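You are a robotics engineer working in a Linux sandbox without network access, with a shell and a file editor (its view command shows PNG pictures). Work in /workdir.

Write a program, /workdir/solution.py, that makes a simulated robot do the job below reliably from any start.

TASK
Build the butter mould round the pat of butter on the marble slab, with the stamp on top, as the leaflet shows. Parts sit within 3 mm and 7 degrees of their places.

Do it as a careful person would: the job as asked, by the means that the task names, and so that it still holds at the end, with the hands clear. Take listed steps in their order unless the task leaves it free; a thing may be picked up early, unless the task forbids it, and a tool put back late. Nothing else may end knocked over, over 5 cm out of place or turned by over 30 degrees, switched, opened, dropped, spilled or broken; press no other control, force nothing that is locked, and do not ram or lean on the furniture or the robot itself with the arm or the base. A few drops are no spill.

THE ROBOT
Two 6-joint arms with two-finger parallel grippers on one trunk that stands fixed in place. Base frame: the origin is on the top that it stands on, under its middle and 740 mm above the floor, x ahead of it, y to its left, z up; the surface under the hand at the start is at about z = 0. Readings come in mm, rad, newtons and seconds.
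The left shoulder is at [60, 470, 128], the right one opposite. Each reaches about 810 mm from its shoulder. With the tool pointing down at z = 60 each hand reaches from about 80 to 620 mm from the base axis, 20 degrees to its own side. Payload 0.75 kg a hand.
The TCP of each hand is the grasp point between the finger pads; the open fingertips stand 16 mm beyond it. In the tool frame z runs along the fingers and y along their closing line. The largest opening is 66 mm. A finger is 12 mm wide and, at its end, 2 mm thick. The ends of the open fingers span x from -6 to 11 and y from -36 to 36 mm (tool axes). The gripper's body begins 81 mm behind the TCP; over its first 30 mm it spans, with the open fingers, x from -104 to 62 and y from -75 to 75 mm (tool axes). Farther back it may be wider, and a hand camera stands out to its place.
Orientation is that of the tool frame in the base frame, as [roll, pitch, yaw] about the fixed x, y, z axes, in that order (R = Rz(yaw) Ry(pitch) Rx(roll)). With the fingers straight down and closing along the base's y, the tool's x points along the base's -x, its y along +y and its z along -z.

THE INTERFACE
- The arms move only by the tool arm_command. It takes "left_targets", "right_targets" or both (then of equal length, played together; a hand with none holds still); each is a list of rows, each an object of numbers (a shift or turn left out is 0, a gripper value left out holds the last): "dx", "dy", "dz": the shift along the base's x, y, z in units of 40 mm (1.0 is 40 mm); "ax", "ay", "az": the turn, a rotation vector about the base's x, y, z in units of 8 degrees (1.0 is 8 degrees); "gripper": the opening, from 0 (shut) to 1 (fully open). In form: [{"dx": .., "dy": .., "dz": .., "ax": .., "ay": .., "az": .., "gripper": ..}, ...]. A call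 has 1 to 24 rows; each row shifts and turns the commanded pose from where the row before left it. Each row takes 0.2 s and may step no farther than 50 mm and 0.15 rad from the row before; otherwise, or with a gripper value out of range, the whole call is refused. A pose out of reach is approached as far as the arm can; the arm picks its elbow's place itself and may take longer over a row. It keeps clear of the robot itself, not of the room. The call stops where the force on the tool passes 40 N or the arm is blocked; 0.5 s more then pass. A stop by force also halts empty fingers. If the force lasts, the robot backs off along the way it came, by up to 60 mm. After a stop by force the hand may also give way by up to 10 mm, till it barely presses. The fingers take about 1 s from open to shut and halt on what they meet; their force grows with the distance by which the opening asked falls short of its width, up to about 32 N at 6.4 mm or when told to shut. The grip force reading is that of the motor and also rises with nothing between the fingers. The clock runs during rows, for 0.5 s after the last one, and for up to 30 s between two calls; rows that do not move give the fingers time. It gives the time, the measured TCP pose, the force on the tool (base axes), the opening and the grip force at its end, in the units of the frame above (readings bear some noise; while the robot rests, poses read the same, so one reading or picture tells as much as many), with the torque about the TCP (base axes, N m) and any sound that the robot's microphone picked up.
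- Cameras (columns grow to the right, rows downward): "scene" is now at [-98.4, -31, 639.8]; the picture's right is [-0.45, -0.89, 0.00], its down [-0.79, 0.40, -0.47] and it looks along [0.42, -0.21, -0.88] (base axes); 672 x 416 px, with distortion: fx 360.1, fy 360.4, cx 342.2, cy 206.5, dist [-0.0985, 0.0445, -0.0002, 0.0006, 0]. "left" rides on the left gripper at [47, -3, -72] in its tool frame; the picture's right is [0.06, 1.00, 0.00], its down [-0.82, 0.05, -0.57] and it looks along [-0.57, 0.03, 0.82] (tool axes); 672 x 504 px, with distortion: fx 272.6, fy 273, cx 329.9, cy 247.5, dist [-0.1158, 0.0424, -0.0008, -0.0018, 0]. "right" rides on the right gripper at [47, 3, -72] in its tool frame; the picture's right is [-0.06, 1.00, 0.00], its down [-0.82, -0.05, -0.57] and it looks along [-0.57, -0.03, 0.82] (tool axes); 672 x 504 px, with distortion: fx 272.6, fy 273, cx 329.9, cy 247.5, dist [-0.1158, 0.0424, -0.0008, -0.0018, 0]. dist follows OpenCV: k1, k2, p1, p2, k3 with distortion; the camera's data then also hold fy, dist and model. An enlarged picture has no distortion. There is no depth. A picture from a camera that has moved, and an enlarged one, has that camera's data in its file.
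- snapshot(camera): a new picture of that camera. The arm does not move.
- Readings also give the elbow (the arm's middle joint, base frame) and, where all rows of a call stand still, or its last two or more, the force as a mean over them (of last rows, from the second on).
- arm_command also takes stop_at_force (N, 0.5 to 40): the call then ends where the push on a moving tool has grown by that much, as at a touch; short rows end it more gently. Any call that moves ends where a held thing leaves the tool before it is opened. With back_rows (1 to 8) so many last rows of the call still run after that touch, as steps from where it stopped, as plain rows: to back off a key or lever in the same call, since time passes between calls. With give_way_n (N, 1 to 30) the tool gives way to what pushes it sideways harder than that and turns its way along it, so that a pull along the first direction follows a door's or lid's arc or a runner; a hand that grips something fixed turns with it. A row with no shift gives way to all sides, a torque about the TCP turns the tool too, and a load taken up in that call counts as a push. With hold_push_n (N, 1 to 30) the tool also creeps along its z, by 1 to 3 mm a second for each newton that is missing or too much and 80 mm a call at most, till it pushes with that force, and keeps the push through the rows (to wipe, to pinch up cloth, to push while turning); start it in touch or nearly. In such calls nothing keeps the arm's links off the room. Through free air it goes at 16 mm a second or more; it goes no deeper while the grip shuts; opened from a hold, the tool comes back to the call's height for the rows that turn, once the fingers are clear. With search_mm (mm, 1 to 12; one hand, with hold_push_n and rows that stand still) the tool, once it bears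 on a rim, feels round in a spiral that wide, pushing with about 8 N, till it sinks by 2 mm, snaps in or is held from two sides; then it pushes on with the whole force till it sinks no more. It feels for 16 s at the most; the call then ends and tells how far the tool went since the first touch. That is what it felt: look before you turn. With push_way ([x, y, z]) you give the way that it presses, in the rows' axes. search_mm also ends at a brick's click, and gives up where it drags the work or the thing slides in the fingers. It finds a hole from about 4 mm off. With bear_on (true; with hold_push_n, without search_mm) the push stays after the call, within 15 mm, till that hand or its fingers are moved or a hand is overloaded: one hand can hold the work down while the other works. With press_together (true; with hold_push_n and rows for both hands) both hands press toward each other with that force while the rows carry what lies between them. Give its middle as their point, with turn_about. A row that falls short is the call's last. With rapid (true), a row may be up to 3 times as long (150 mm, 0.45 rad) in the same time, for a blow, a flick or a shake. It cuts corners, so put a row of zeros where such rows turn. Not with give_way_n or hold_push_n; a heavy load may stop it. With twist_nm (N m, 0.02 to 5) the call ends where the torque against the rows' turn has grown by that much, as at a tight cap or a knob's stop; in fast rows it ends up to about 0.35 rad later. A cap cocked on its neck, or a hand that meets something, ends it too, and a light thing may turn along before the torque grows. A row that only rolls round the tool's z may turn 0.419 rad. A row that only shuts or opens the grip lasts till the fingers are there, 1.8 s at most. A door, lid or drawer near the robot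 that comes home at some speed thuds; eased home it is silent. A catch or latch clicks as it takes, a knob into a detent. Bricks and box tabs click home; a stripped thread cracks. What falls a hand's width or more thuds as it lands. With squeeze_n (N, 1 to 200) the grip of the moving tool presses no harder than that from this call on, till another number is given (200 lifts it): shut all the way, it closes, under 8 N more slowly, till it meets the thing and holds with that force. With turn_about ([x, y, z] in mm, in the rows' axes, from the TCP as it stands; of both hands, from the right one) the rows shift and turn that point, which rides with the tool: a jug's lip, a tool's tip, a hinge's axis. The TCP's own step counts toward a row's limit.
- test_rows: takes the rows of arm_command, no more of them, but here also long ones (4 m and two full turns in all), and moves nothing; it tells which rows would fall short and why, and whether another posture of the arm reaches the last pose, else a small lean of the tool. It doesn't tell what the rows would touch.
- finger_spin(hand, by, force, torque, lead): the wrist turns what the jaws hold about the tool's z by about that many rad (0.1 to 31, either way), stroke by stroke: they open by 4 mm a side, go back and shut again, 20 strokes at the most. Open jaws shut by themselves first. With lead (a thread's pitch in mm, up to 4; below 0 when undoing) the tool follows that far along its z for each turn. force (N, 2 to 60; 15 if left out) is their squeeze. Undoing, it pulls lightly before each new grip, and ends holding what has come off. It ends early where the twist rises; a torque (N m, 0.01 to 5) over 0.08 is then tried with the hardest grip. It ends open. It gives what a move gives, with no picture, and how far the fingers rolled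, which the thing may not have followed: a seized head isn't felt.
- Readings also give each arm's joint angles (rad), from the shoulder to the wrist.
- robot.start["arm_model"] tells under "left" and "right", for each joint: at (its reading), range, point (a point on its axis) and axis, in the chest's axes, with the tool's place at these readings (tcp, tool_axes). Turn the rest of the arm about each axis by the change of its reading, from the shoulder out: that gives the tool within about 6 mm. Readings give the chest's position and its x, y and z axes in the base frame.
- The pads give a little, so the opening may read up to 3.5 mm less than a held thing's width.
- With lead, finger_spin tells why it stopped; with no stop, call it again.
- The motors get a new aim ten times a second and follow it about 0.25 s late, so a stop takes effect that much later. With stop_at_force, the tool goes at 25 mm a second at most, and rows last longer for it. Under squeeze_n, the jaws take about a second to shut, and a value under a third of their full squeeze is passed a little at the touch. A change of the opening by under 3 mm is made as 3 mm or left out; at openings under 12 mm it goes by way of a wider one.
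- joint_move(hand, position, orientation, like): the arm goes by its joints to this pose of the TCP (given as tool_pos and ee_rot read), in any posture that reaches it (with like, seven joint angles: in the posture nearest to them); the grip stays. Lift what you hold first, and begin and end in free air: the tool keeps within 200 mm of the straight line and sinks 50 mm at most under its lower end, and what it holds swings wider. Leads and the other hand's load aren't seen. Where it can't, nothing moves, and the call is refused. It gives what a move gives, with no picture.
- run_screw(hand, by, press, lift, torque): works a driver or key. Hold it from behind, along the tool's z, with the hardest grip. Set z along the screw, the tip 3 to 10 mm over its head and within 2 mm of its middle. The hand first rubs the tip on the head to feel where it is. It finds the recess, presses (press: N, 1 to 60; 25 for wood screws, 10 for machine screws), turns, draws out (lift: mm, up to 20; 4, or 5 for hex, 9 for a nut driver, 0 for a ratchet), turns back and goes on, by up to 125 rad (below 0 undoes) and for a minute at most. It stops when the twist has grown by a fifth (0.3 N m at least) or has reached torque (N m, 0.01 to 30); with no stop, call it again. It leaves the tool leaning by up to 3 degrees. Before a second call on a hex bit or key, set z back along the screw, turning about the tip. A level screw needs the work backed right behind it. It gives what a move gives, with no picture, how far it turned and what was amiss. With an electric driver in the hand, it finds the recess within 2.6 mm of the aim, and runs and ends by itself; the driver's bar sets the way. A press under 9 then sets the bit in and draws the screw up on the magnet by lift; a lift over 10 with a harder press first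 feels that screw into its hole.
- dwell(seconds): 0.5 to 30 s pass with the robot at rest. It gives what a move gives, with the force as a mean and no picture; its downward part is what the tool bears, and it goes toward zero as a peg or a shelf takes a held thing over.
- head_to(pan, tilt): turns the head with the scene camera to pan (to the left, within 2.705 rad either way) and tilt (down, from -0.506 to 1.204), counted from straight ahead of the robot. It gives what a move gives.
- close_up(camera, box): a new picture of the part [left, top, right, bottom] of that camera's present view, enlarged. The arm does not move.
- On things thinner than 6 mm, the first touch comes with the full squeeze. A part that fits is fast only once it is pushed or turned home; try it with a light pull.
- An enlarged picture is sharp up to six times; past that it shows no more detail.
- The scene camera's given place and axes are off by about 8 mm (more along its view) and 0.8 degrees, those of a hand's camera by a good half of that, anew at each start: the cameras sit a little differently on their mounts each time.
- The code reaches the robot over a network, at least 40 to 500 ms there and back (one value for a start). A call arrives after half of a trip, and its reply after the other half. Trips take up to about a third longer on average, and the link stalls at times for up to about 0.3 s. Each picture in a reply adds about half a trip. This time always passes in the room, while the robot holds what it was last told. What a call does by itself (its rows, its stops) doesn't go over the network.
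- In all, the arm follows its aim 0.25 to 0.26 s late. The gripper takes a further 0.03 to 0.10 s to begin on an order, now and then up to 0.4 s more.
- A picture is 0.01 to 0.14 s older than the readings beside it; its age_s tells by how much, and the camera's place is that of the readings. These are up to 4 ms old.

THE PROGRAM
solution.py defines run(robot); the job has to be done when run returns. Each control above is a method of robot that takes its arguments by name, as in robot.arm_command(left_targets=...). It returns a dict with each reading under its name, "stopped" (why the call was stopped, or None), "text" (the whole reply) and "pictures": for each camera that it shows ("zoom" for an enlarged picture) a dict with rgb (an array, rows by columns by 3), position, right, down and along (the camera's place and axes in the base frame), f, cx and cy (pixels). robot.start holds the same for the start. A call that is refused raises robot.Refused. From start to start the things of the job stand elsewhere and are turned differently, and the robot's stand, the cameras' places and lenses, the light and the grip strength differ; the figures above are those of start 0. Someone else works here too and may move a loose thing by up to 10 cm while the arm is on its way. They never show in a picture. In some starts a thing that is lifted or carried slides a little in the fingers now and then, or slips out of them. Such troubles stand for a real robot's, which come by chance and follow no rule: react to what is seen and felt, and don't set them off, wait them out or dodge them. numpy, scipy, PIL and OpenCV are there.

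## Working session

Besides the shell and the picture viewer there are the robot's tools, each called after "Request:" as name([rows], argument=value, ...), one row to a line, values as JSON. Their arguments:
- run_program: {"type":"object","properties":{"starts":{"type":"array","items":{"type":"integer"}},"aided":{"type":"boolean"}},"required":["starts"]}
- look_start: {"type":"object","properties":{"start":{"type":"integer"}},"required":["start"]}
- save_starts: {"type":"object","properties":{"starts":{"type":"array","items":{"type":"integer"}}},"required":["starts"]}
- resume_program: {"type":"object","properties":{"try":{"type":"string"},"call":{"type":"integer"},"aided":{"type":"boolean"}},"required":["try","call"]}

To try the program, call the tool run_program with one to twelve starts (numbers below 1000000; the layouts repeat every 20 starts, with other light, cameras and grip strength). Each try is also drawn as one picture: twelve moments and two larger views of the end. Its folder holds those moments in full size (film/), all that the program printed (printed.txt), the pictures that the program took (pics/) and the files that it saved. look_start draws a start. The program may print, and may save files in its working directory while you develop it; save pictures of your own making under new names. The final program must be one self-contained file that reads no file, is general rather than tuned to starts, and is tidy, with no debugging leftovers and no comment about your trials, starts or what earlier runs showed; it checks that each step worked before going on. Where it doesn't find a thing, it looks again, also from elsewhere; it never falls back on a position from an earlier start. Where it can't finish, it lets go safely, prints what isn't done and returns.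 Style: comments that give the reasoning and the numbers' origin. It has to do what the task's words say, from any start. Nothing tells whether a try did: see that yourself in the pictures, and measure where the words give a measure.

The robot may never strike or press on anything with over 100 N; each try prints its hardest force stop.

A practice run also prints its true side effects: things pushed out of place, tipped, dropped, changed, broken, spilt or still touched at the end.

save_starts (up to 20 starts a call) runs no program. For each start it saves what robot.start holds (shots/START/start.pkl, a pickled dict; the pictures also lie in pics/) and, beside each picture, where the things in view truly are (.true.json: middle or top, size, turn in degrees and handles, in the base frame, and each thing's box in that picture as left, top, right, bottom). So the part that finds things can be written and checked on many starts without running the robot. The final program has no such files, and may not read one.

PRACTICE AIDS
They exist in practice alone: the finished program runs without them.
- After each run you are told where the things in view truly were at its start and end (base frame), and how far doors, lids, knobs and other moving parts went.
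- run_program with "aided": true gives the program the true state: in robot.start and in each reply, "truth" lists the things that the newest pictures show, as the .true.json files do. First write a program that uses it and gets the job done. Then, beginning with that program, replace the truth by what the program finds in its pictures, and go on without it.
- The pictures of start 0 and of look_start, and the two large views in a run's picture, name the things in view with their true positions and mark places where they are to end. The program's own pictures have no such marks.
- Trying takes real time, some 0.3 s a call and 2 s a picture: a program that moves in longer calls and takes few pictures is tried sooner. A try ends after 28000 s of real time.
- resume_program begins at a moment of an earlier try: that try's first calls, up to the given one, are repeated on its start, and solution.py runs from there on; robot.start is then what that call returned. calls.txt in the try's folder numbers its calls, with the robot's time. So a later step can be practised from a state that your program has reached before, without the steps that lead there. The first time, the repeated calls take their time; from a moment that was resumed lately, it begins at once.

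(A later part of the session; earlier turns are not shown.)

```bash
cd /workdir; cat dev/i_job.py dev/devbug.py dev/rec.py /tmp/sol_job.py; cat /tmp/t5.py; ls runs
```

```text
from h_plan import *
# ======================================================================
# The job
# ======================================================================
# The places in the slab's frame, each in all the ways round that a part may sit in it.  The slab's top
# is at 24, its grooves are 10 deep, the pat is 36 high, and the notches are 90 apart.
PAT_PLACES = [[flat(0, 0, 24), flat(0, 0, 24) @ FLIP]]
SIDE_PLACES = [[flat(0, -30.5, 14)], [FLIP @ flat(0, -30.5, 14)]]
END_PLACES = [[flat(x, 0, 24), flat(x, 0, 24) @ FLIP] for x in (-45, 45)]
STAMP_PLACES = [[flat(0, 0, 60), flat(0, 0, 60) @ FLIP]]
IN_DEGREES = np.array([1, 1, 1, DEG, DEG, DEG])


def askew(shift, degrees=(0, 0, 0), pivot=(0, 0, 0)):
    """A pose near a thing's place: turned about one of its points, then shifted."""
    return pose(np.add(shift, pivot), np.multiply(degrees, DEG)) @ pose(np.negative(pivot))


def within_reach(arm, T):
    """T, drawn toward the shoulder as far as is needed."""
    inward = unit(arm.joints.shoulder[:2] - T[:2, 3])
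    poses = [flat(*pull * inward) @ T for pull in range(0, 100, 5)]
    return next((P for P in poses if arm.angles(P)[2] > LOWEST[2]), poses[-1])


class Job:
    def __init__(self, robot):
        self.world = w = World(robot)
        # In the leaflet's order: the parts, their places, how far above these they come in, and how.
        self.steps = [([w.pat], PAT_PLACES, 30, self.put_pat), (w.sides, SIDE_PLACES, 55, self.put_side),
                      (w.ends, END_PLACES, 65, self.put_end), ([w.stamp], STAMP_PLACES, 45, self.put_stamp)]

    # ---------------------------------------------------------------- moving
    def travel(self, arm, T):
        arm.swing(route(self.world, arm, within_reach(arm, T), arm.width))

    def park(self, arm):
        """Take a hand out to its own side, where it hides nothing from the head."""
        side = np.sign(arm.joints.shoulder[1])
        T = flat(290, 400 * side, 230, -0.3 * side) @ DOWN
        if np.linalg.norm(arm.hand.T[:3, 3] - T[:3, 3]) > 40:
            self.travel(arm, T)

    def steer(self, arm, body, aim, focus, close, tries=3):
        """Move and look until the body (the hand or its load) is within 'close' of aim(): mm, and degrees.

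        Between the pictures the readings, which are right over short ways, serve for the corrections.
        """
        def there():
            return np.all(np.abs(offset(aim(), body.T) / IN_DEGREES) < close)

        for _ in range(tries):
            for _ in range(3):
                arm.move(aim() @ inv(body.T) @ arm.hand.T)
                DEBUG.say("    move", offset(aim(), body.T) / IN_DEGREES)
                if there():
                    break
            self.world.look(arm, focus)
            DEBUG.say("steer", offset(aim(), body.T) / IN_DEGREES, there())
            if there():
                break

    def pick(self, plan):
        world, arm, thing, hold = self.world, plan.arm, plan.thing, plan.hold
        for other in world.arms:
            if other is not arm:
                self.park(other)
        self.travel(arm, raised(thing.T @ plan.grip, 70))
        arm.grip(hold.opening)
        world.look(arm, [thing])
        self.steer(arm, arm.hand, lambda: raised(thing.T @ plan.grip, 32), [thing], (4, 2.5, 6, 2, 3, 2))
        self.steer(arm, arm.hand, lambda: thing.T @ plan.grip, [thing], (2, 0.8, 1.8, 0.7, 2, 0.7))
        arm.grip(0, hold.squeeze)
        DEBUG.say("gripped", arm.width, DEBUG.robot.last[arm.name + "_grip_force"])
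        if not hold.width - 4.5 < arm.width < hold.width + 2:
            arm.grip(hold.opening)
            raise Setback(f"the fingers did not close on the {thing.name}")
        for rider in world.group(thing)[1:]:
            rider.on = None
        arm.load, thing.on, thing.leeway, self.plan = thing, arm.hand, HELD, plan
        world.look(arm, [thing])
        arm.move(raised(arm.hand.T, ABOVE))
        world.look(arm, [thing])
        DEBUG.say("in hand", offset(plan.grip, inv(thing.T) @ arm.hand.T) / IN_DEGREES)

    def let_go(self, arm, base):
        """Open the fingers a little, and leave straight upward."""
        thing, arm.load = arm.load, None
        thing.on, thing.leeway = base, LET_GO
        arm.grip(min(arm.width + 14, FULL_OPENING))
        self.world.look(arm, [thing])
        arm.move(within_reach(arm, raised(arm.hand.T, 45)))
        self.world.look(arm, [thing])
        thing.leeway = IN_SLOT

    def bring(self, arm, T, focus):
        self.travel(arm, T @ inv(arm.load.T) @ arm.hand.T)
        self.world.look(arm, focus)

    def push(self, arm, T, speed=12):
        """Aim the load at T, whatever it meets on the way: the soft joints give."""
        arm.move(T @ inv(arm.load.T) @ arm.hand.T, speed, touching=True)

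    def set_down(self, arm, place, base):
        """Stand the load at place() on a level top."""
        thing, focus = arm.load, [arm.load] + [base] * (base is not None)
        self.bring(arm, raised(place(), 45), focus)
        self.steer(arm, thing, lambda: raised(place(), 12), focus, (2, 2, 4, 1.5, 1.5, 2))
        self.steer(arm, thing, lambda: raised(place(), 2.5), focus, (0.7, 0.6, 1.8, 1.0, 1.0, 0.7), 4)
        self.push(arm, raised(place(), -0.5))
        self.let_go(arm, base)

    def enter(self, arm, place, rim, corner, tilt, play):
        """Bring the load down into an opening whose rim is so high above its place.

        It is tilted so that one corner leads.  That corner goes in well clear of the walls and is then
        drawn against them, which lines up all the rest.  'play' is the way to those walls from the place.
        """
        thing, focus = arm.load, [arm.load, self.world.slab]
        toward = np.sign(play)

        def at(beyond, depth, share=1.0):
            return place() @ askew((*(play + beyond * toward), rim - depth), share * np.array(tilt), corner)

        def report(what):
            DEBUG.say(what, offset(place(), thing.T) / IN_DEGREES, arm.force, arm.width)

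        for _ in range(4):
            self.steer(arm, thing, lambda: at(-2.2, -3.5), focus, (0.8, 0.8, 2, 1, 1, 0.4))
            self.push(arm, at(-2.2, 2))
            self.push(arm, at(1.5, 4))
            self.world.look(arm, focus)
            report("cornered")
            self.push(arm, at(0.5, 7, 0.3))
            self.world.look(arm, focus)
            report("levelled")
            foot = thing.shape.corners[thing.shape.corners[:, 2] == 0]
            if apply(inv(place()) @ thing.T, foot)[:, 2].max() < rim - 1.2:
                return
            arm.move(raised(arm.hand.T, 10))
            self.world.look(arm, focus)
        raise Setback(f"the {thing.name} does not go in")

    def seat(self, arm, place, heights, press):
        """Guide the load down through these heights above its place, and let go when it is home."""
        thing, focus = arm.load, [arm.load, self.world.slab]
        for z in list(heights) + [-press, -press - 2, -press - 4]:
            self.push(arm, raised(place(), z), 20)
            self.world.look(arm, focus)
            DEBUG.say("seat", z, offset(place(), thing.T) / IN_DEGREES, arm.force, arm.width)
            if z < 0 and offset(place(), thing.T)[2] < 1.5:
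                break
        self.let_go(arm, self.world.slab)

    # ---------------------------------------------------------------- the steps
    def put_pat(self, arm, place):
        self.set_down(arm, lambda: self.world.slab.T @ place, self.world.slab)

    def put_side(self, arm, place):
        world, side = self.world, arm.load
        # Both sides go toward the same end of their grooves, the one that the pat is nearer to.
        first = next((b for b in world.sides if b.on is world.slab), world.pat)
        end = np.copysign(1, offset(world.slab.T @ place, first.T)[0])
        corner, tilt = (64 * end, 5.5, 0), (-3, 3 * end, 0)
        self.bring(arm, world.slab.T @ place @ flat(0, -5, 70), [side, world.slab])
        self.steer(arm, side, lambda: world.slab.T @ place @ askew((-end, -4, 54), tilt, corner),
                   [side, world.slab], (3, 2, 4, 2, 2, 1))
        self.enter(arm, lambda: world.slab.T @ place, 10, corner, tilt, np.array([end, 0.3]))
        self.seat(arm, lambda: world.slab.T @ place @ flat(0.8 * end, 0), [], 1)

    def notch_line(self, place):
        """An end's place, set right between the two notches as they now stand."""
        T = self.world.slab.T @ place
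        notches = [min((apply(inv(T) @ b.T, (x, 3.5, 62)) for x in (-45, 45)), key=lambda p: abs(p[0]))
                   for b in self.world.sides]
        a, b = sorted(notches, key=lambda p: p[1])
        return T @ flat(*(a + b)[:2] / 2, 0, -np.arctan2(*(b - a)[:2]))

    def put_end(self, arm, place):
        self.bring(arm, raised(self.notch_line(place), 85), [arm.load, self.world.slab])
        self.enter(arm, lambda: self.notch_line(place), 52, (0, 28.2, 0), (-5, 0, 0), np.array([0, 0.8]))
        self.seat(arm, lambda: self.notch_line(place), [34, 15], 1)

    def cavity(self, place):
        """The stamp's place, set right between the four boards as they now stand."""
        T = self.world.slab.T @ place
        middle = [np.mean([apply(inv(T) @ b.T, (0, 0, 62)) for b in pair], 0)
                  for pair in (self.world.ends, self.world.sides)]
        return T @ flat(middle[0][0], middle[1][1])

    def put_stamp(self, arm, place):
        self.bring(arm, raised(self.cavity(place), 65), [arm.load, self.world.slab])
        self.enter(arm, lambda: self.cavity(place), 30, (40, 0, 0), (0, 4, 0), np.array([1.0, 0]))
        self.enter(arm, lambda: self.cavity(place), 16, (0, 24, 0), (-5, 0, 0), np.array([0, 1.0]))
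        self.seat(arm, lambda: self.cavity(place), [4], 0.01)

    # ---------------------------------------------------------------- the order of work
    def sits(self, thing, ways):
        """The thing is in its place, with a margin for the measurement on the task's 3 mm and 7 degrees."""
        if thing in self.world.lost or thing.leeway is HELD:
            return False
        middle = pose(thing.shape.middle)
        misses = [offset(self.world.slab.T @ place @ middle, thing.T @ middle) / IN_DEGREES for place in ways]
        return any(np.linalg.norm(m[:3]) < 2.6 and np.linalg.norm(m[3:]) < 5 for m in misses)

    def to_do(self):
        """The first unfinished step, with only its loose parts and its empty places."""
        for things, places, drop, put in self.steps:
            empty = [ways for ways in places if not any(self.sits(b, ways) for b in things)]
            if empty:
                return [b for b in things if not any(self.sits(b, ways) for ways in places)], empty, drop, put
        return None

    def choose(self, loose, empty, drop):
        """Pair the parts with the places so that the moves are easiest in all; gives the one to begin with."""
        world, best = self.world, None
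        goals = [[world.slab.T @ place for place in ways] for ways in empty]
        for order in itertools.permutations(loose):
            plans = [(plan_move(world, thing, ways, drop=drop), thing, ways) for thing, ways in zip(order, goals)]
            costs = [plan.cost if plan else 20 for plan, _, _ in plans]
            if best is None or sum(costs) < best[0]:
                best = sum(costs), plans[int(np.argmin(costs))]
        plan, thing, ways = best[1]
        return (plan, True) if plan else (plan_relay(world, thing, ways, drop), False)

    def work(self):
        world = self.world
        while step := self.to_do():
            loose, empty, drop, put = step
            if all(arm.load is None for arm in world.arms):
                plan, direct = self.choose(loose, empty, drop)
                if plan is None:
                    raise Setback(f"no arm can bring the {loose[0].name}")
                DEBUG.say("PLAN", plan.thing.name, plan.arm.name, round(plan.cost, 1), direct, plan.goal[:3, 3])
                plan.place, plan.direct = inv(world.slab.T) @ plan.goal, direct
                self.pick(plan)
            plan = self.plan
            if plan.direct:
                put(plan.arm, plan.place)
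            else:
                self.set_down(plan.arm, lambda: plan.goal, world.slab if plan.thing is world.pat else None)
            DEBUG.say("PUT", plan.thing.name, offset(world.slab.T @ plan.place, plan.thing.T) / IN_DEGREES)

    def prepare(self):
        world = self.world
        for a, s in zip(world.arms, (1, -1)):
            a.swing([a.angles(flat(290, s * 400, 230, -s * 0.3) @ DOWN)])
            world.locate_camera(a)
        world.aim_head(0, 1.08)
        world.survey()
"""Development only."""
import numpy as np, cv2, time, os
np.set_printoptions(precision=2,suppress=True,linewidth=200)
class Debug:
    n=0; robot=None; save=True; out='.'
    f=None
    def say(s,*a):
        s.f=s.f or open(s.out+'/log.txt','w')
        print(f'[{getattr(s.robot,"n",0)}]',*a,file=s.f,flush=True)
    def pic(s,fit,tag):
        from dbg import draw; from mont import mont
        if s.save:
            s.n+=1; mont([draw(fit,v) for v in fit.views],min(3,len(fit.views)),f'{s.out}/dbg_{getattr(s.robot,"n",0):03d}_{s.n:03d}_{tag}.jpg')
    def fit(s,fit):
        s.say('fit',' '.join(f'{b.name}{fit.support(b,None,1.0)}' for b in fit.targets)); s.pic(fit,'fit')
    def look(s,w,arm,fit,views,near,absent):
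        from a_geom import offset
        d=offset(arm.true_pose(arm.q),arm.hand.T)*[1,1,1,57.3,57.3,57.3]
        s.say('  look',arm.name,'surprise',d,' '.join(f'{b.name.split()[-1]}:%d/%d,%d/%d'%(fit.support(b,views[0],.5)+fit.support(b,views[1],.5)) for b in near if fit.support(b)[1]),'ABSENT' if absent else '',*[b.name for b in absent]); s.pic(fit,'look')
DEBUG=Debug()
"""Development only: record the calls of a run, and replay them."""
import pickle, zlib, time, numpy as np, cv2
class Rec:
    def __init__(s,robot): s._r=robot; s.start=robot.start; s.Refused=robot.Refused; s.f=open('rec.pkl','wb'); pickle.dump(('start',{},robot.start),s.f); s.n=0; s.last=robot.start; s.truth=robot.start.get('truth')
    def __getattr__(s,name):
        def call(**kw):
            r=getattr(s._r,name)(**kw); s.n+=1
            if r.get('truth'): s.truth=r['truth']
            pickle.dump((name,kw,r),s.f); s.f.flush()
            if 't' in r: s.last=r
            return r
        return call
def load(path):
    f=open(path,'rb'); out=[]
    while True:
        try: out.append(pickle.load(f))
        except (EOFError,pickle.UnpicklingError): return out
class End(BaseException): pass
class Replay:
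    class Refused(Exception): pass
    def __init__(s,path,stop=None): s.L=load(path); s.start=s.L[0][2]; s.n=0; s.last=s.start; s.stop=stop or len(s.L)-1; s.truth=s.start.get('truth')
    def __getattr__(s,name):
        def call(**kw):
            if s.n>=s.stop: raise End('end of record')
            s.n+=1; n,k,r=s.L[s.n]
            if n!=name: raise End(f'diverged at {s.n}: {n} vs {name}')
            if 't' in r: s.last=r
            return r
        return call
import sys; sys.path.insert(0,'/workdir/dev')
from i_job import *
from rec import Rec
import time
def run(robot):
    t0=time.time()
    robot=DEBUG.robot=Rec(robot); j=Job(robot); w=j.world
    j.prepare()
    try:
        j.work()
        for a in w.arms: j.park(a)
    except Setback as e: print('SETBACK',e)
    print(time.time()-t0)
import sys; sys.path.insert(0,'/workdir/dev')
from h_plan import *
import pickle,json,time
from dbg import SH
class R: pass
def world(s):
    r=R(); r.start=pickle.load(open(f'/workdir/shots/{s}/start.pkl','rb')); w=World(r)
    tr={}
    for c in('scene','left','right'):
        j=json.load(open(f'/workdir/shots/{s}/pics/000_{c}.true.json'))
        for t in (j if isinstance(j,list) else j['things']): tr[(t['name'],round(t['centre'][0]))]=t
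    for t in tr.values():
        if t['name'] not in SH: continue
        b=next(b for b in w.things+[w.leaflet] if b.shape is SH[t['name']] and b in w.lost)
        b.T=flat(*t['centre'][:2],t['foot_top_z'][0],t['yaw']*DEG); w.lost.discard(b)
    return w
if __name__=='__main__':
  for s in range(20):
    w=world(s); S=w.slab.T; t0=time.time(); out=[]
    def do(b,goals,**k):
        p=plan_move(w,b,goals,**k)
        if p is None: out.append('NONE'); return
        z=(b.T@p.grip)[2,2]; out.append(f'{p.arm.name[0]}{np.arccos(-z)/DEG:3.0f}/{p.cost:4.1f}'); return p
    p=do(w.pat,[S@flat(0,0,24,y) for y in(0,np.pi)]); w.pat.T=S@flat(0,0,24)
    G=[S@flat(0,-30.5,14),S@flat(0,30.5,14,np.pi)]
    out.append('|')
    for b in w.sides:
        for g in G: do(b,[g])
    for b,g in zip(w.sides,G): b.T=g
    out.append('|')
    for b in w.ends:
        for x in(-45,45): do(b,[S@flat(x,0,24,y) for y in(0,np.pi)],drop=70)
    for b,x in zip(w.ends,(-45,45)): b.T=S@flat(x,0,24)
    out.append('|')
    do(w.stamp,[S@flat(0,0,60,y) for y in(0,np.pi)])
    print(s,*out,len(w.lost),round(time.time()-t0,1))
002_start5
003_start5
004_start5
005_start5
006_start1
006_start9
007_start0
007_start18
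007_start3
007_start8
008_start0
008_start10
008_start12
008_start14
008_start3
008_start8
009_start3
010_start3
011_start3
012_start3
013_start3
014_start3
```

```bash
cd /workdir; ls runs/013_start3 | tail -30; cat runs/013_start3/log.txt | cut -c1-260 | tail -130
```

```text
dbg_167_047_look.jpg
dbg_171_048_look.jpg
dbg_175_049_look.jpg
dbg_179_050_look.jpg
dbg_183_051_look.jpg
dbg_186_052_look.jpg
dbg_189_053_look.jpg
dbg_192_054_look.jpg
dbg_195_055_look.jpg
dbg_200_056_look.jpg
dbg_203_057_look.jpg
dbg_206_058_look.jpg
dbg_209_059_look.jpg
dbg_212_060_look.jpg
dbg_215_061_look.jpg
dbg_219_062_look.jpg
dbg_223_063_look.jpg
dbg_226_064_look.jpg
dbg_229_065_look.jpg
dbg_232_066_look.jpg
dbg_235_067_look.jpg
dbg_238_068_look.jpg
dbg_238_069_look.jpg
film
film.png
log.txt
pics
printed.txt
rec.pkl
solution.py
[70]     move [-1.38 -1.06 -1.41  0.07 -0.19  0.27]
[71]     move [ 0.65  0.64  1.96 -0.25  0.32 -0.31]
[72]     move [ 1.34  1.9   4.17 -0.36  0.09 -0.15]
[74]   look right surprise [ 0.28 -0.05 -0.3  -0.02  0.01  0.11] slab:28/29,25/25 block:33/52,48/48 side:25/25,18/18 side:59/60,38/38 butter:19/19,0/0 stamp:14/14,0/0 
[74] steer [ 0.77  1.96  3.87 -0.48 -0.   -0.08] False
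[75]     move [ 1.73  1.48  2.02 -0.5   0.12  0.29]
[76]     move [-0.85 -1.95 -1.31  0.31  0.08  0.18]
[77]     move [-0.17 -1.29 -0.5   0.25 -0.03 -0.05]
[79]   look right surprise [-0.07 -0.16  0.18 -0.01  0.02 -0.02] slab:27/28,25/25 block:34/54,50/50 side:29/29,18/18 side:82/84,42/42 butter:17/17,0/0 stamp:13/13,0/0 
[79] steer [-0.88 -1.36 -0.3   0.11 -0.12 -0.1 ] False
[80]     move [ 0.63  0.25  2.3  -0.16  0.03  0.01]
[81]     move [-0.6   1.13  2.12 -0.4   0.03 -0.39]
[82]     move [-0.17  0.21  0.42 -0.4   0.03 -0.2 ]
[84]   look right surprise [-0.05  0.07 -0.13 -0.02 -0.02  0.  ] slab:27/28,25/25 block:34/52,50/50 side:28/28,18/18 side:57/60,39/39 butter:18/18,0/0 stamp:16/16,0/0 
[84] steer [-0.94  0.63 -0.06 -0.4  -0.12 -0.28] True
[85] gripped 9.9 33.1
[87]   look right surprise [ 0.1  -0.07  0.2   0.01  0.05 -0.01] slab:20/21,25/25 block:28/46,50/50 side:32/32,19/19 side:44/46,39/39 butter:4/4,0/0 stamp:15/15,0/0 
[90]   look right surprise [-0.63  0.09 -0.18 -0.    0.1  -0.11] slab:17/19,0/0 block:26/39,45/49 side:41/41,27/27 side:64/67,62/62 stamp:33/33,0/0 
[90] in hand [-1.32  0.05 -0.79 -0.22 -0.03 -0.12]
[90] route 30 0 0.12 3.0 [22, 23]
[93]   look right surprise [ 0.58 -0.16  2.73 -0.18  0.4  -0.14] slab:80/80,160/187 block:0/0,15/15 block:0/0,9/17 side:2/2,0/0 side:49/49,54/54 end:2/2,0/0 end:12/12,0/0 butter:31/33,23/23 
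[94]     move [-0.55 -0.04 -6.78  0.62 -0.04  0.15]
[95]     move [ 1.07  0.1  -1.6   0.05 -0.04  0.12]
[97]   look right surprise [ 0.61 -0.06 -0.56  0.02 -0.1   0.04] slab:79/81,160/189 block:0/0,12/12 block:0/0,11/19 side:47/51,71/83 end:6/6,0/0 end:16/16,0/0 butter:28/31,3/3 
[97] steer [ 0.1  -0.65 -0.21 -0.05  0.01  0.17] True
[98]     move [-0.84 -0.63  2.91 -0.17  0.12 -0.01]
[99]     move [-0.18  1.45 -0.45 -0.12  0.   -0.01]
[100]     move [ 0.78 -0.24 -3.68 -0.18 -0.21 -0.18]
[102]   look right surprise [ 1.46 -0.75 -0.09 -0.04  0.04  0.09] slab:79/80,89/94 block:0/0,14/14 block:0/2,10/18 side:47/60,76/78 end:6/6,0/0 end:11/12,0/0 butter:33/38,8/10 
[102] steer [ 0.05  0.21 -3.94 -0.16 -0.2  -0.4 ] False
[103]     move [ 2.44 -1.25 -2.12 -0.27 -0.48 -0.22]
[104]     move [-2.56  0.57  2.93  0.25  0.55  0.35]
[105]     move [ 0.87 -2.17 -0.44 -0.05 -0.11  0.15]
[107]   look right surprise [-0.11  0.14 -0.   -0.01 -0.01  0.04] slab:77/79,80/81 block:0/0,11/11 block:0/1,12/19 side:42/60,75/78 end:11/12,0/0 end:14/15,0/0 butter:35/39,8/10 
[107] steer [-0.09 -2.91 -0.17 -0.21 -0.13  0.23] False
[108]     move [ 0.83 -0.16  1.05  0.08 -0.03 -0.15]
[109]     move [-2.46  2.12  1.58  0.26  0.36 -0.02]
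[110]     move [ 1.19  0.53 -3.61 -0.06 -0.28  0.19]
[112]   look right surprise [-0.08 -0.04  0.11  0.01  0.01 -0.02] slab:77/80,81/82 block:0/0,12/12 block:0/2,12/18 side:49/59,75/78 end:8/10,0/0 end:13/13,0/0 butter:34/39,8/10 
[112] steer [ 0.5  -0.22 -3.91 -0.12 -0.23  0.19] False
[116]   look right surprise [-1.8  -0.08  0.11  0.05  0.   -0.12] slab:78/78,128/129 block:0/0,14/14 block:2/2,11/19 side:51/59,71/79 end:10/10,0/0 end:11/12,0/0 butter:28/37,9/9 
[116] cornered [ 1.25  0.07 13.43 -3.77  2.51 -0.33] [ 2.1  9.2 -0.2] 9.9
[119]   look right surprise [0.14 0.   0.26 0.   0.06 0.06] slab:76/76,88/88 block:0/0,1/2 block:2/2,11/19 side:49/61,44/48 end:5/5,0/0 end:13/13,0/0 butter:29/41,8/8 
[119] levelled [-0.65 -0.45  7.48 -1.54  1.37 -0.16] [ 0.3 -0.8  1. ] 9.9
[122]   look right surprise [ 1.16  0.28 -0.4  -0.06 -0.05  0.03] slab:78/78,94/94 block:0/0,8/9 block:1/1,11/19 side:49/59,49/51 end:4/4,0/0 end:13/13,0/0 butter:34/39,6/8 
[123]     move [-0.42  1.36 -0.55 -0.    0.03 -0.11]
[124]     move [-0.56  0.57  0.3  -0.13  0.24  0.13]
[126]   look right surprise [ 0.62 -0.    0.13  0.03 -0.04  0.04] slab:76/77,107/116 block:0/0,13/13 block:1/2,12/19 side:49/58,73/78 end:3/3,0/0 end:11/12,0/0 butter:34/39,8/9 
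[126] steer [-1.17 -0.11 -0.07 -0.16  0.14  0.2 ] False
[127]     move [-0.02 -1.09  0.26 -0.14  0.05  0.12]
[128]     move [-1.7  -1.26  2.27  0.1   0.12  0.  ]
[129]     move [ 0.91  1.35  0.44 -0.03 -0.01  0.12]
[131]   look right surprise [ 0.38 -0.33 -0.35 -0.04  0.   -0.01] slab:78/80,126/127 block:0/0,10/10 block:0/2,10/18 side:48/56,77/78 end:4/4,0/0 end:11/12,0/0 butter:32/38,8/10 
[131] steer [-0.35  0.82  1.19 -0.04  0.18  0.14] False
[132]     move [ 0.05 -0.37  1.55  0.    0.12 -0.1 ]
[134]   look right surprise [-0.06  0.32  0.31 -0.03  0.01 -0.01] slab:77/80,100/107 block:0/0,12/12 block:0/2,11/19 side:49/55,69/78 end:4/4,0/0 end:12/13,0/0 butter:33/39,8/10 
[134] steer [-0.94 -1.17  1.53 -0.02  0.17  0.02] False
[138]   look right surprise [ 0.16 -0.35 -0.33 -0.01 -0.02  0.01] slab:75/77,94/102 block:0/0,12/12 block:0/2,10/18 side:51/62,61/71 end:4/4,0/0 end:12/12,0/0 butter:35/40,9/11 
[138] cornered [-0.76 -1.51 12.74 -3.13  2.2  -0.24] [1.7 7.5 2.4] 9.9
[141]   look right surprise [ 0.19 -0.09  0.12  0.12  0.01 -0.  ] slab:76/79,82/83 block:0/2,11/19 side:46/65,34/36 end:4/4,0/0 end:12/12,0/0 butter:34/40,8/8 
[141] levelled [ 0.87 -0.34  4.93 -0.86  1.02 -0.05] [1.2 0.4 1.5] 9.9
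[144]   look right surprise [-0.78  0.25  0.52  0.03  0.04  0.02] slab:74/77,77/77 block:3/3,10/18 side:19/37,28/31 end:4/4,0/0 end:14/14,0/0 butter:36/42,8/8 
[144] seat -1 [-0.45 -0.12  0.82  0.23 -0.02 -0.1 ] [-0.9 -4.5  2.3] 9.9
[147]   look right surprise [-0.7   0.16 -0.27 -0.03 -0.08  0.01] slab:78/79,108/109 block:7/12,0/0 side:20/49,41/44 end:19/19,0/0 end:24/25,0/0 butter:35/44,10/10 
[150]   look right surprise [-1.18  0.55  0.22 -0.01  0.06 -0.16] slab:84/84,172/173 block:10/12,0/0 side:18/45,39/41 end:17/17,0/0 end:22/23,0/0 butter:35/36,13/13 
[150] PUT long side [ 0.22 -0.01  0.44  0.24 -0.07 -0.11]
[150] PLAN long side right 1.6 True [249.36  12.93  14.09]
[150] route 0 0 0.12 4.1 [29, 40]
[155]   look right surprise [ 1.59  0.72 -3.12 -0.27  0.18 -0.12] slab:0/1,0/0 block:49/73,46/51 side:48/49,83/84 
[156]     move [-0.9  -0.64 -1.35 -0.23 -0.05  0.36]
[158]   look right surprise [-0.4   0.39 -0.02 -0.07  0.05  0.11] block:49/77,46/51 side:61/61,67/67 
[158] steer [-1.58 -0.53 -1.2  -0.13  0.    0.31] True
[159]     move [ 1.13  0.03 -1.08 -0.27  0.09 -0.01]
[161]   look right surprise [-0.72  0.21  0.14  0.02  0.12  0.09] block:55/85,46/51 side:66/68,50/50 
[161] steer [ 0.28 -0.13 -0.95 -0.04  0.18  0.04] True
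[162] gripped 9.9 33.3
[164]   look right surprise [0.03 0.02 0.02 0.03 0.02 0.02] block:54/80,47/51 side:54/54,47/47 
[167]   look right surprise [ 0.47  0.21 -0.15  0.07 -0.04 -0.05] slab:0/1,0/0 block:40/68,31/38 side:72/72,88/89 
[167] in hand [1.   0.28 0.82 0.77 0.36 0.06]
[167] route 30 0 0.12 2.9 [24, 24]
[171]   look right surprise [ 0.53  0.65  2.07  0.03  0.48 -0.08] slab:15/18,146/146 block:7/7,38/41 block:0/0,27/31 side:71/71,63/63 side:42/45,41/42 end:0/0,31/32 butter:30/49,33/33 stamp:0/0,14/14 
[172]     move [ -2.59   2.64 -10.32   0.76   0.89   0.37]
[173]     move [-0.95 -0.64  0.2  -0.3   0.    0.22]
[175]   look right surprise [ 0.49 -0.1   0.06  0.01 -0.06  0.08] slab:14/18,125/125 block:5/5,38/39 block:0/0,22/26 side:73/73,61/64 side:42/42,40/47 end:0/0,10/11 butter:30/51,36/36 
[175] steer [-0.01 -0.49  0.43 -0.26 -0.08  0.14] True
[176]     move [ 0.39  0.48  2.34 -0.13 -0.24  0.14]
[177]     move [-0.01  0.76 -0.19  0.26 -0.07 -0.09]
[179]   look right surprise [ 2.59 -0.91  0.21  0.02  0.07  0.13] slab:45/52,138/138 block:0/0,23/23 block:0/0,16/20 side:65/75,44/47 side:40/40,46/53 butter:23/40,20/20 
[179] steer [ 0.48  0.07 -0.57  0.08  0.01 -0.13] True
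[183]   look right surprise [ 0.52  0.1   0.2  -0.11 -0.07 -0.02] slab:36/48,138/140 block:0/0,18/18 block:0/0,13/19 side:57/61,37/44 side:40/40,48/54 butter:26/38,15/19 
[183] cornered [-0.85  0.31  9.52 -3.08 -2.33  0.18] [ 4.1  9.5 -0.2] 9.9
[186]   look right surprise [-0.27 -0.55 -0.48 -0.2  -0.26 -0.02] slab:35/49,138/141 block:0/0,18/18 block:0/0,13/19 side:53/53,38/39 side:38/38,48/54 butter:34/41,19/20 
[186] levelled [-0.81  0.51  4.41 -0.66 -1.25  0.07] [-1.9 -3.9 -1.1] 9.9
[189]   look right surprise [-0.64  0.28 -0.07  0.08 -0.27 -0.07] slab:36/47,139/143 block:0/0,17/17 block:0/0,13/18 side:51/51,35/37 side:32/33,48/54 butter:36/44,18/18 
[189] seat -1 [-0.03  0.53 -0.05  0.01  0.1   0.2 ] [-1.2 -2.7  1.4] 9.9
[192]   look right surprise [-0.05  0.02 -0.05  0.11  0.01 -0.01] slab:43/55,92/102 block:0/0,18/18 block:4/6,0/0 side:62/62,51/54 side:29/29,60/69 end:12/13,0/0 end:2/6,0/0 butter:51/70,24/24 
[195]   look right surprise [-0.78  0.76 -0.32 -0.03  0.24 -0.14] slab:47/54,93/104 block:8/8,24/24 block:3/5,0/0 side:51/51,50/52 side:36/36,58/69 end:11/11,0/0 end:6/8,0/0 butter:20/33,56/56 
[195] PUT long side [-0.84  0.73 -0.07  0.63 -0.    0.13]
[195] PLAN short end left 0.2 True [214.46  54.57  24.17]
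[195] route 0 0 0.12 8.2 [29, 40]
[196] route 0 0 0.12 12.0 [40, 40]
[200]   look left surprise [-0.4  -1.05 -0.27  0.24  0.16 -0.02] slab:14/17,52/53 block:34/37,94/107 side:19/20,10/10 side:6/12,8/8 end:36/36,49/50 end:27/28,43/43 butter:21/21,0/0 
[201]     move [-1.55 -0.18 -1.75 -0.05 -0.36 -0.02]
[203]   look left surprise [ 0.11 -0.06 -0.06  0.01 -0.05  0.03] slab:12/15,55/55 block:38/41,82/95 side:3/3,11/12 side:6/16,11/12 end:44/44,43/44 end:28/30,36/36 butter:19/19,0/0 
[203] steer [-1.3   0.   -1.62  0.02 -0.52 -0.02] True
[204]     move [-0.69  0.22  0.01  0.02 -0.02  0.11]
[206]   look left surprise [-0.29  0.09  0.27  0.05 -0.02  0.05] slab:12/15,54/55 block:34/40,72/83 side:0/0,12/13 side:7/8,11/12 end:56/56,17/18 end:37/37,30/30 butter:12/12,0/0 
[206] steer [-0.51  0.76  0.23 -0.17 -0.21  0.13] True
[207] gripped 6.7 33.2
[209]   look left surprise [ 0.14  0.   -0.22  0.05 -0.01 -0.05] slab:13/16,53/53 block:28/36,79/89 side:3/3,11/12 side:6/7,8/8 end:31/31,16/16 end:41/41,32/33 butter:10/10,0/0 
[212]   look left surprise [ 0.08  0.    0.01 -0.1   0.01 -0.03] slab:16/21,51/51 block:23/39,63/77 side:19/19,0/0 side:5/14,0/0 end:31/31,39/39 end:35/35,33/33 butter:20/20,0/0 
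[212] in hand [-0.3  -0.07  1.02 -0.29  0.06  0.  ]
[212] route 30 0 0.12 6.6 [30, 33]
[215]   look left surprise [-0.58 -0.02 -0.53 -0.09 -0.05  0.01] slab:78/82,110/115 block:17/18,42/44 block:22/38,26/32 side:29/29,44/45 side:23/47,38/43 end:22/25,7/8 end:43/43,0/0 butter:24/25,32/32 
[216]     move [-3.16 -0.1   2.23  0.34  0.59  0.19]
[217]     move [-0.35  0.13  1.18 -0.34  0.31 -0.03]
[219]   look left surprise [ 0.5  -0.06  0.22  0.06  0.02  0.03] slab:53/53,115/119 block:14/16,35/35 block:32/45,19/26 side:26/28,31/31 side:28/54,45/49 end:23/25,12/14 end:24/26,0/0 butter:26/26,32/34 
[219] steer [ 0.01  0.57  0.92 -0.74  0.39  0.11] True
[223]   look left surprise [ 0.01 -0.   -0.08 -0.02 -0.01 -0.02] slab:52/53,117/120 block:9/10,30/30 block:34/45,14/23 side:22/24,16/16 side:29/58,43/49 end:24/25,8/11 end:23/25,0/0 butter:24/24,34/36 
[223] cornered [ 0.69  3.73 48.45 -2.09 -0.49  1.48] [0.2 0.9 1.3] 6.7
[226]   look left surprise [-0.04  0.26  0.18  0.03 -0.01  0.01] slab:56/57,117/120 block:6/7,30/30 block:31/48,17/24 side:19/20,17/17 side:37/63,43/49 end:24/24,9/11 end:16/19,0/0 butter:22/23,36/40 
[226] levelled [ 0.17  3.62 43.59 -0.8  -0.24  0.01] [-0.2 -2.5  1.8] 6.7
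[229]   look left surprise [-0.03  0.11 -0.09  0.01 -0.03 -0.01] slab:59/59,119/124 block:4/5,25/25 block:33/51,15/21 side:17/18,17/17 side:34/62,46/53 end:18/25,6/8 end:13/15,0/0 butter:22/23,36/37 
[229] seat 34 [ 0.24  1.69 31.67 -0.26 -0.13  0.36] [ 0.2 -0.7  1.7] 6.7
[232]   look left surprise [ 0.19 -0.24  0.22  0.01 -0.03  0.01] slab:47/47,121/125 block:0/0,17/17 block:37/56,11/18 side:13/13,18/18 side:25/57,50/54 end:20/28,0/1 end:8/8,0/0 butter:20/20,27/27 
[232] seat 15 [ 0.18 -0.17 13.08 -1.44 -0.08  0.22] [ 0.6 -1.4  2.2] 6.7
[235]   look left surprise [-0.03 -0.03 -0.12 -0.01 -0.02  0.02] slab:46/46,119/122 block:0/0,17/17 block:37/57,12/18 side:11/12,18/18 side:23/51,46/49 end:13/20,0/0 end:4/4,0/0 butter:17/17,9/9 
[235] seat -1 [-0.54  0.28  0.43  0.68  0.07  0.09] [-1.2 -0.2 10.3] 6.7
[238]   look left surprise [-0.01 -0.06 -0.02 -0.01 -0.02  0.05] slab:48/48,88/92 block:38/56,16/25 side:19/19,9/9 side:24/51,48/51 end:14/29,0/1 end:4/4,0/0 butter:15/15,13/13 ABSENT short end
[238]   look left surprise [-0.01 -0.11 -0.04 -0.03  0.    0.07] slab:48/48,88/92 block:38/56,16/25 side:18/18,9/9 side:23/49,48/51 end:14/31,0/1 end:4/4,0/0 butter:15/15,13/13 ABSENT short end
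```

View /workdir/start0/pics/000_scene.png

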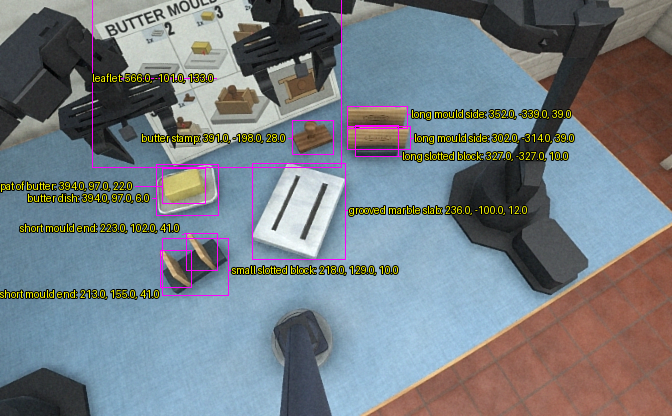

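View /workdir/runs/013_start3/dbg_238_068_look.jpg

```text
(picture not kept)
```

```bash
cd /workdir; cat dev/dbg.py dev/mont.py; cat /tmp/t6.py; ls /tmp/*.py; cat runs/013_start3/printed.txt | tail -30 | cut -c1-400; head -c 1500 runs/013_start3/calls.txt
```

```text
from c_fit import *
from mont import mont
def draw(fit,view,scale=1):
    im=view.rgb.astype(np.uint8).copy()
    if scale!=1: im=cv2.resize(im,None,fx=scale,fy=scale,interpolation=cv2.INTER_LINEAR)
    for v,b,m in fit.seen:
        if v is not view: continue
        px=view.project(apply(b.place,m['local']))
        close=m['found']&(np.abs(m['left'])<np.maximum(1.2,0.35/m['scale']))
        for p,c in zip(px,close):
            q=(p+0.5)*scale-0.5
            cv2.circle(im,(int(q[0]*16),int(q[1]*16)),22,(0,255,0) if c else (255,0,0),-1,cv2.LINE_AA,4)
    return im
def wire(im,view,bodies,col=(255,255,0)):
    for b in bodies:
        for s in b.shape.solids:
            P=apply(b.place,s.corners)
            if (apply(inv(view.camera.place),P)[:,2]<5).any(): continue
            h=cv2.convexHull(view.project(P).astype(np.float32))
            cv2.polylines(im,[np.round(h).astype(np.int32)],True,col,1)
    return im
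def campose(p):
    T=np.eye(4); M=np.stack([p['right'],p['down'],p['along']],1); u,_,vt=np.linalg.svd(M); T[:3,:3]=u@vt; T[:3,3]=p['position']; return T
def toolpose(r,h):
    T=np.eye(4); T[:3,:3]=Rotation.from_euler('xyz',r[h+'_ee_rot']).as_matrix(); T[:3,3]=r[h+'_tool_pos']; return T

SH={'grooved marble slab':SLAB,'long mould side':SIDE,'short mould end':END,'pat of butter':PAT,'butter stamp':STAMP_SHAPE,
'long slotted block':SIDE_BLOCK,'small slotted block':END_BLOCK,'butter dish':DISH_SHAPE,'leaflet':LEAFLET}
def truthbodies(tr): return [Body(t['name'],SH[t['name']],flat(*t['centre'][:2],t['foot_top_z'][0],t['yaw']*DEG)) for t in tr if t['name'] in SH]
def robotbodies(r):
    out=[Body('post',POST)]
    for h in('left','right'):
        hand=Body('hand',PALM,toolpose(r,h)); out+=[hand]+[Body('f',FINGERS[s],parent=hand,mount=flat(0,s*r[h+'_width']/2)) for s in(-1,1)]
    return out
import sys, numpy as np, cv2
def mont(ims,cols,out,scale=1):
    h=max(i.shape[0] for i in ims); w=max(i.shape[1] for i in ims)
    rows=(len(ims)+cols-1)//cols
    W=np.zeros((h*rows,w*cols,3),np.uint8)
    for k,i in enumerate(ims): W[(k//cols)*h:(k//cols)*h+i.shape[0],(k%cols)*w:(k%cols)*w+i.shape[1]]=i
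    if scale!=1: W=cv2.resize(W,None,fx=scale,fy=scale,interpolation=cv2.INTER_AREA)
    cv2.imwrite(out,W[...,::-1])
import sys; sys.path.insert(0,'/workdir/dev')
from f_arm import *
from rec import load
np.set_printoptions(precision=1,suppress=True,linewidth=200,formatter={'float':lambda v:f'{v:6.1f}'})
def moves(path):
    L=load(path); st=L[0][2]
    class R: start=st
    arms={n:Arm(R,n) for n in('left','right')}; out=[]
    for i,(n,k,r) in enumerate(L):
        if n!='arm_command': continue
        for h,a in arms.items():
            rows=k.get(h+'_targets')
            if rows is None: continue
            c0=a.joints.solve(a.command); q0=a.q; cs=[c0]
            for row in rows:
                T=a.command.copy(); T[:3,3]+=40*np.array([row.get(x,0) for x in('dx','dy','dz')]); T[:3,:3]=pose(turn=8*DEG*np.array([row.get(x,0) for x in('ax','ay','az')]))[:3,:3]@T[:3,:3]; a.command=T; cs.append(a.joints.solve(T))
            a.take(r)
            out.append((i,h,np.array(cs),q0,a.q,r))
    return out
if __name__=='__main__':
  for i,h,cs,q0,q,r in moves(sys.argv[1]):
    print(f'{i:3d}',h[0],f'{len(cs)-1:2d}','dc',(cs[-1]-cs[0])*1000,'dq',(q-q0)*1000,'q-c',(q-cs[-1])*1000)
/tmp/sol_job.py
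/tmp/t.py
/tmp/t1.py
/tmp/t2.py
/tmp/t3.py
/tmp/t4.py
/tmp/t5.py
/tmp/t6.py
SETBACK not seen where expected: short end
387.0965600013733
1 2.6 s arm_command
2 2.9 s snapshot
3 6.9 s arm_command
4 7.3 s snapshot
5 9.2 s head_to
6 10.6 s dwell
7 11.0 s snapshot
8 11.6 s snapshot
9 15.4 s close_up
10 20.7 s close_up
11 22.5 s close_up
12 23.8 s close_up
13 25.1 s close_up
14 33.3 s arm_command
15 34.6 s arm_command
16 35.0 s snapshot
17 35.6 s close_up
18 38.9 s arm_command
19 39.3 s snapshot
20 39.9 s close_up
21 42.8 s arm_command
22 43.2 s snapshot
23 43.8 s close_up
24 47.2 s arm_command
25 47.6 s snapshot
26 48.2 s close_up
27 51.4 s arm_command
28 51.8 s snapshot
29 52.4 s close_up
30 56.3 s arm_command
31 56.7 s snapshot
32 57.3 s close_up
33 60.9 s arm_command
34 62.6 s arm_command
35 63.0 s snapshot
36 63.6 s close_up
37 66.2 s arm_command
38 67.7 s arm_command
39 69.2 s arm_command
40 69.6 s snapshot
41 70.2 s close_up
42 72.4 s arm_command
43 73.9 s arm_command
44 75.4 s arm_command
45 75.8 s snapshot
46 76.4 s close_up
47 78.6 s arm_command
48 80.1 s arm_command
49 81.8 s arm_command
50 82.2 s snapshot
51 82.8 s close_up
52 85.5 s arm_command
53 85.9 s snapshot
54 86.5 s close_up
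55 88.7 s arm_command
56 90.6 s arm_command
57 91.0 s snapshot
58 91.6 s close_up
59 95.2 s arm_command
60 95.5 s snapshot
61 96.2 s close_up
62 101.4 s arm_command
63 106.2 s arm_command
64 107.9 s arm_command
65 108.2 s snapshot
66 108.8 s close_up
67 112.4 s arm_command
68 112.8 s snapshot
69 113.4 s close_up
70 116.6 s arm_command
71 118.1 s arm_command
72 119.6 s arm_command
73 120.0 s snapshot
74 120.6 s close_up
75 123
```

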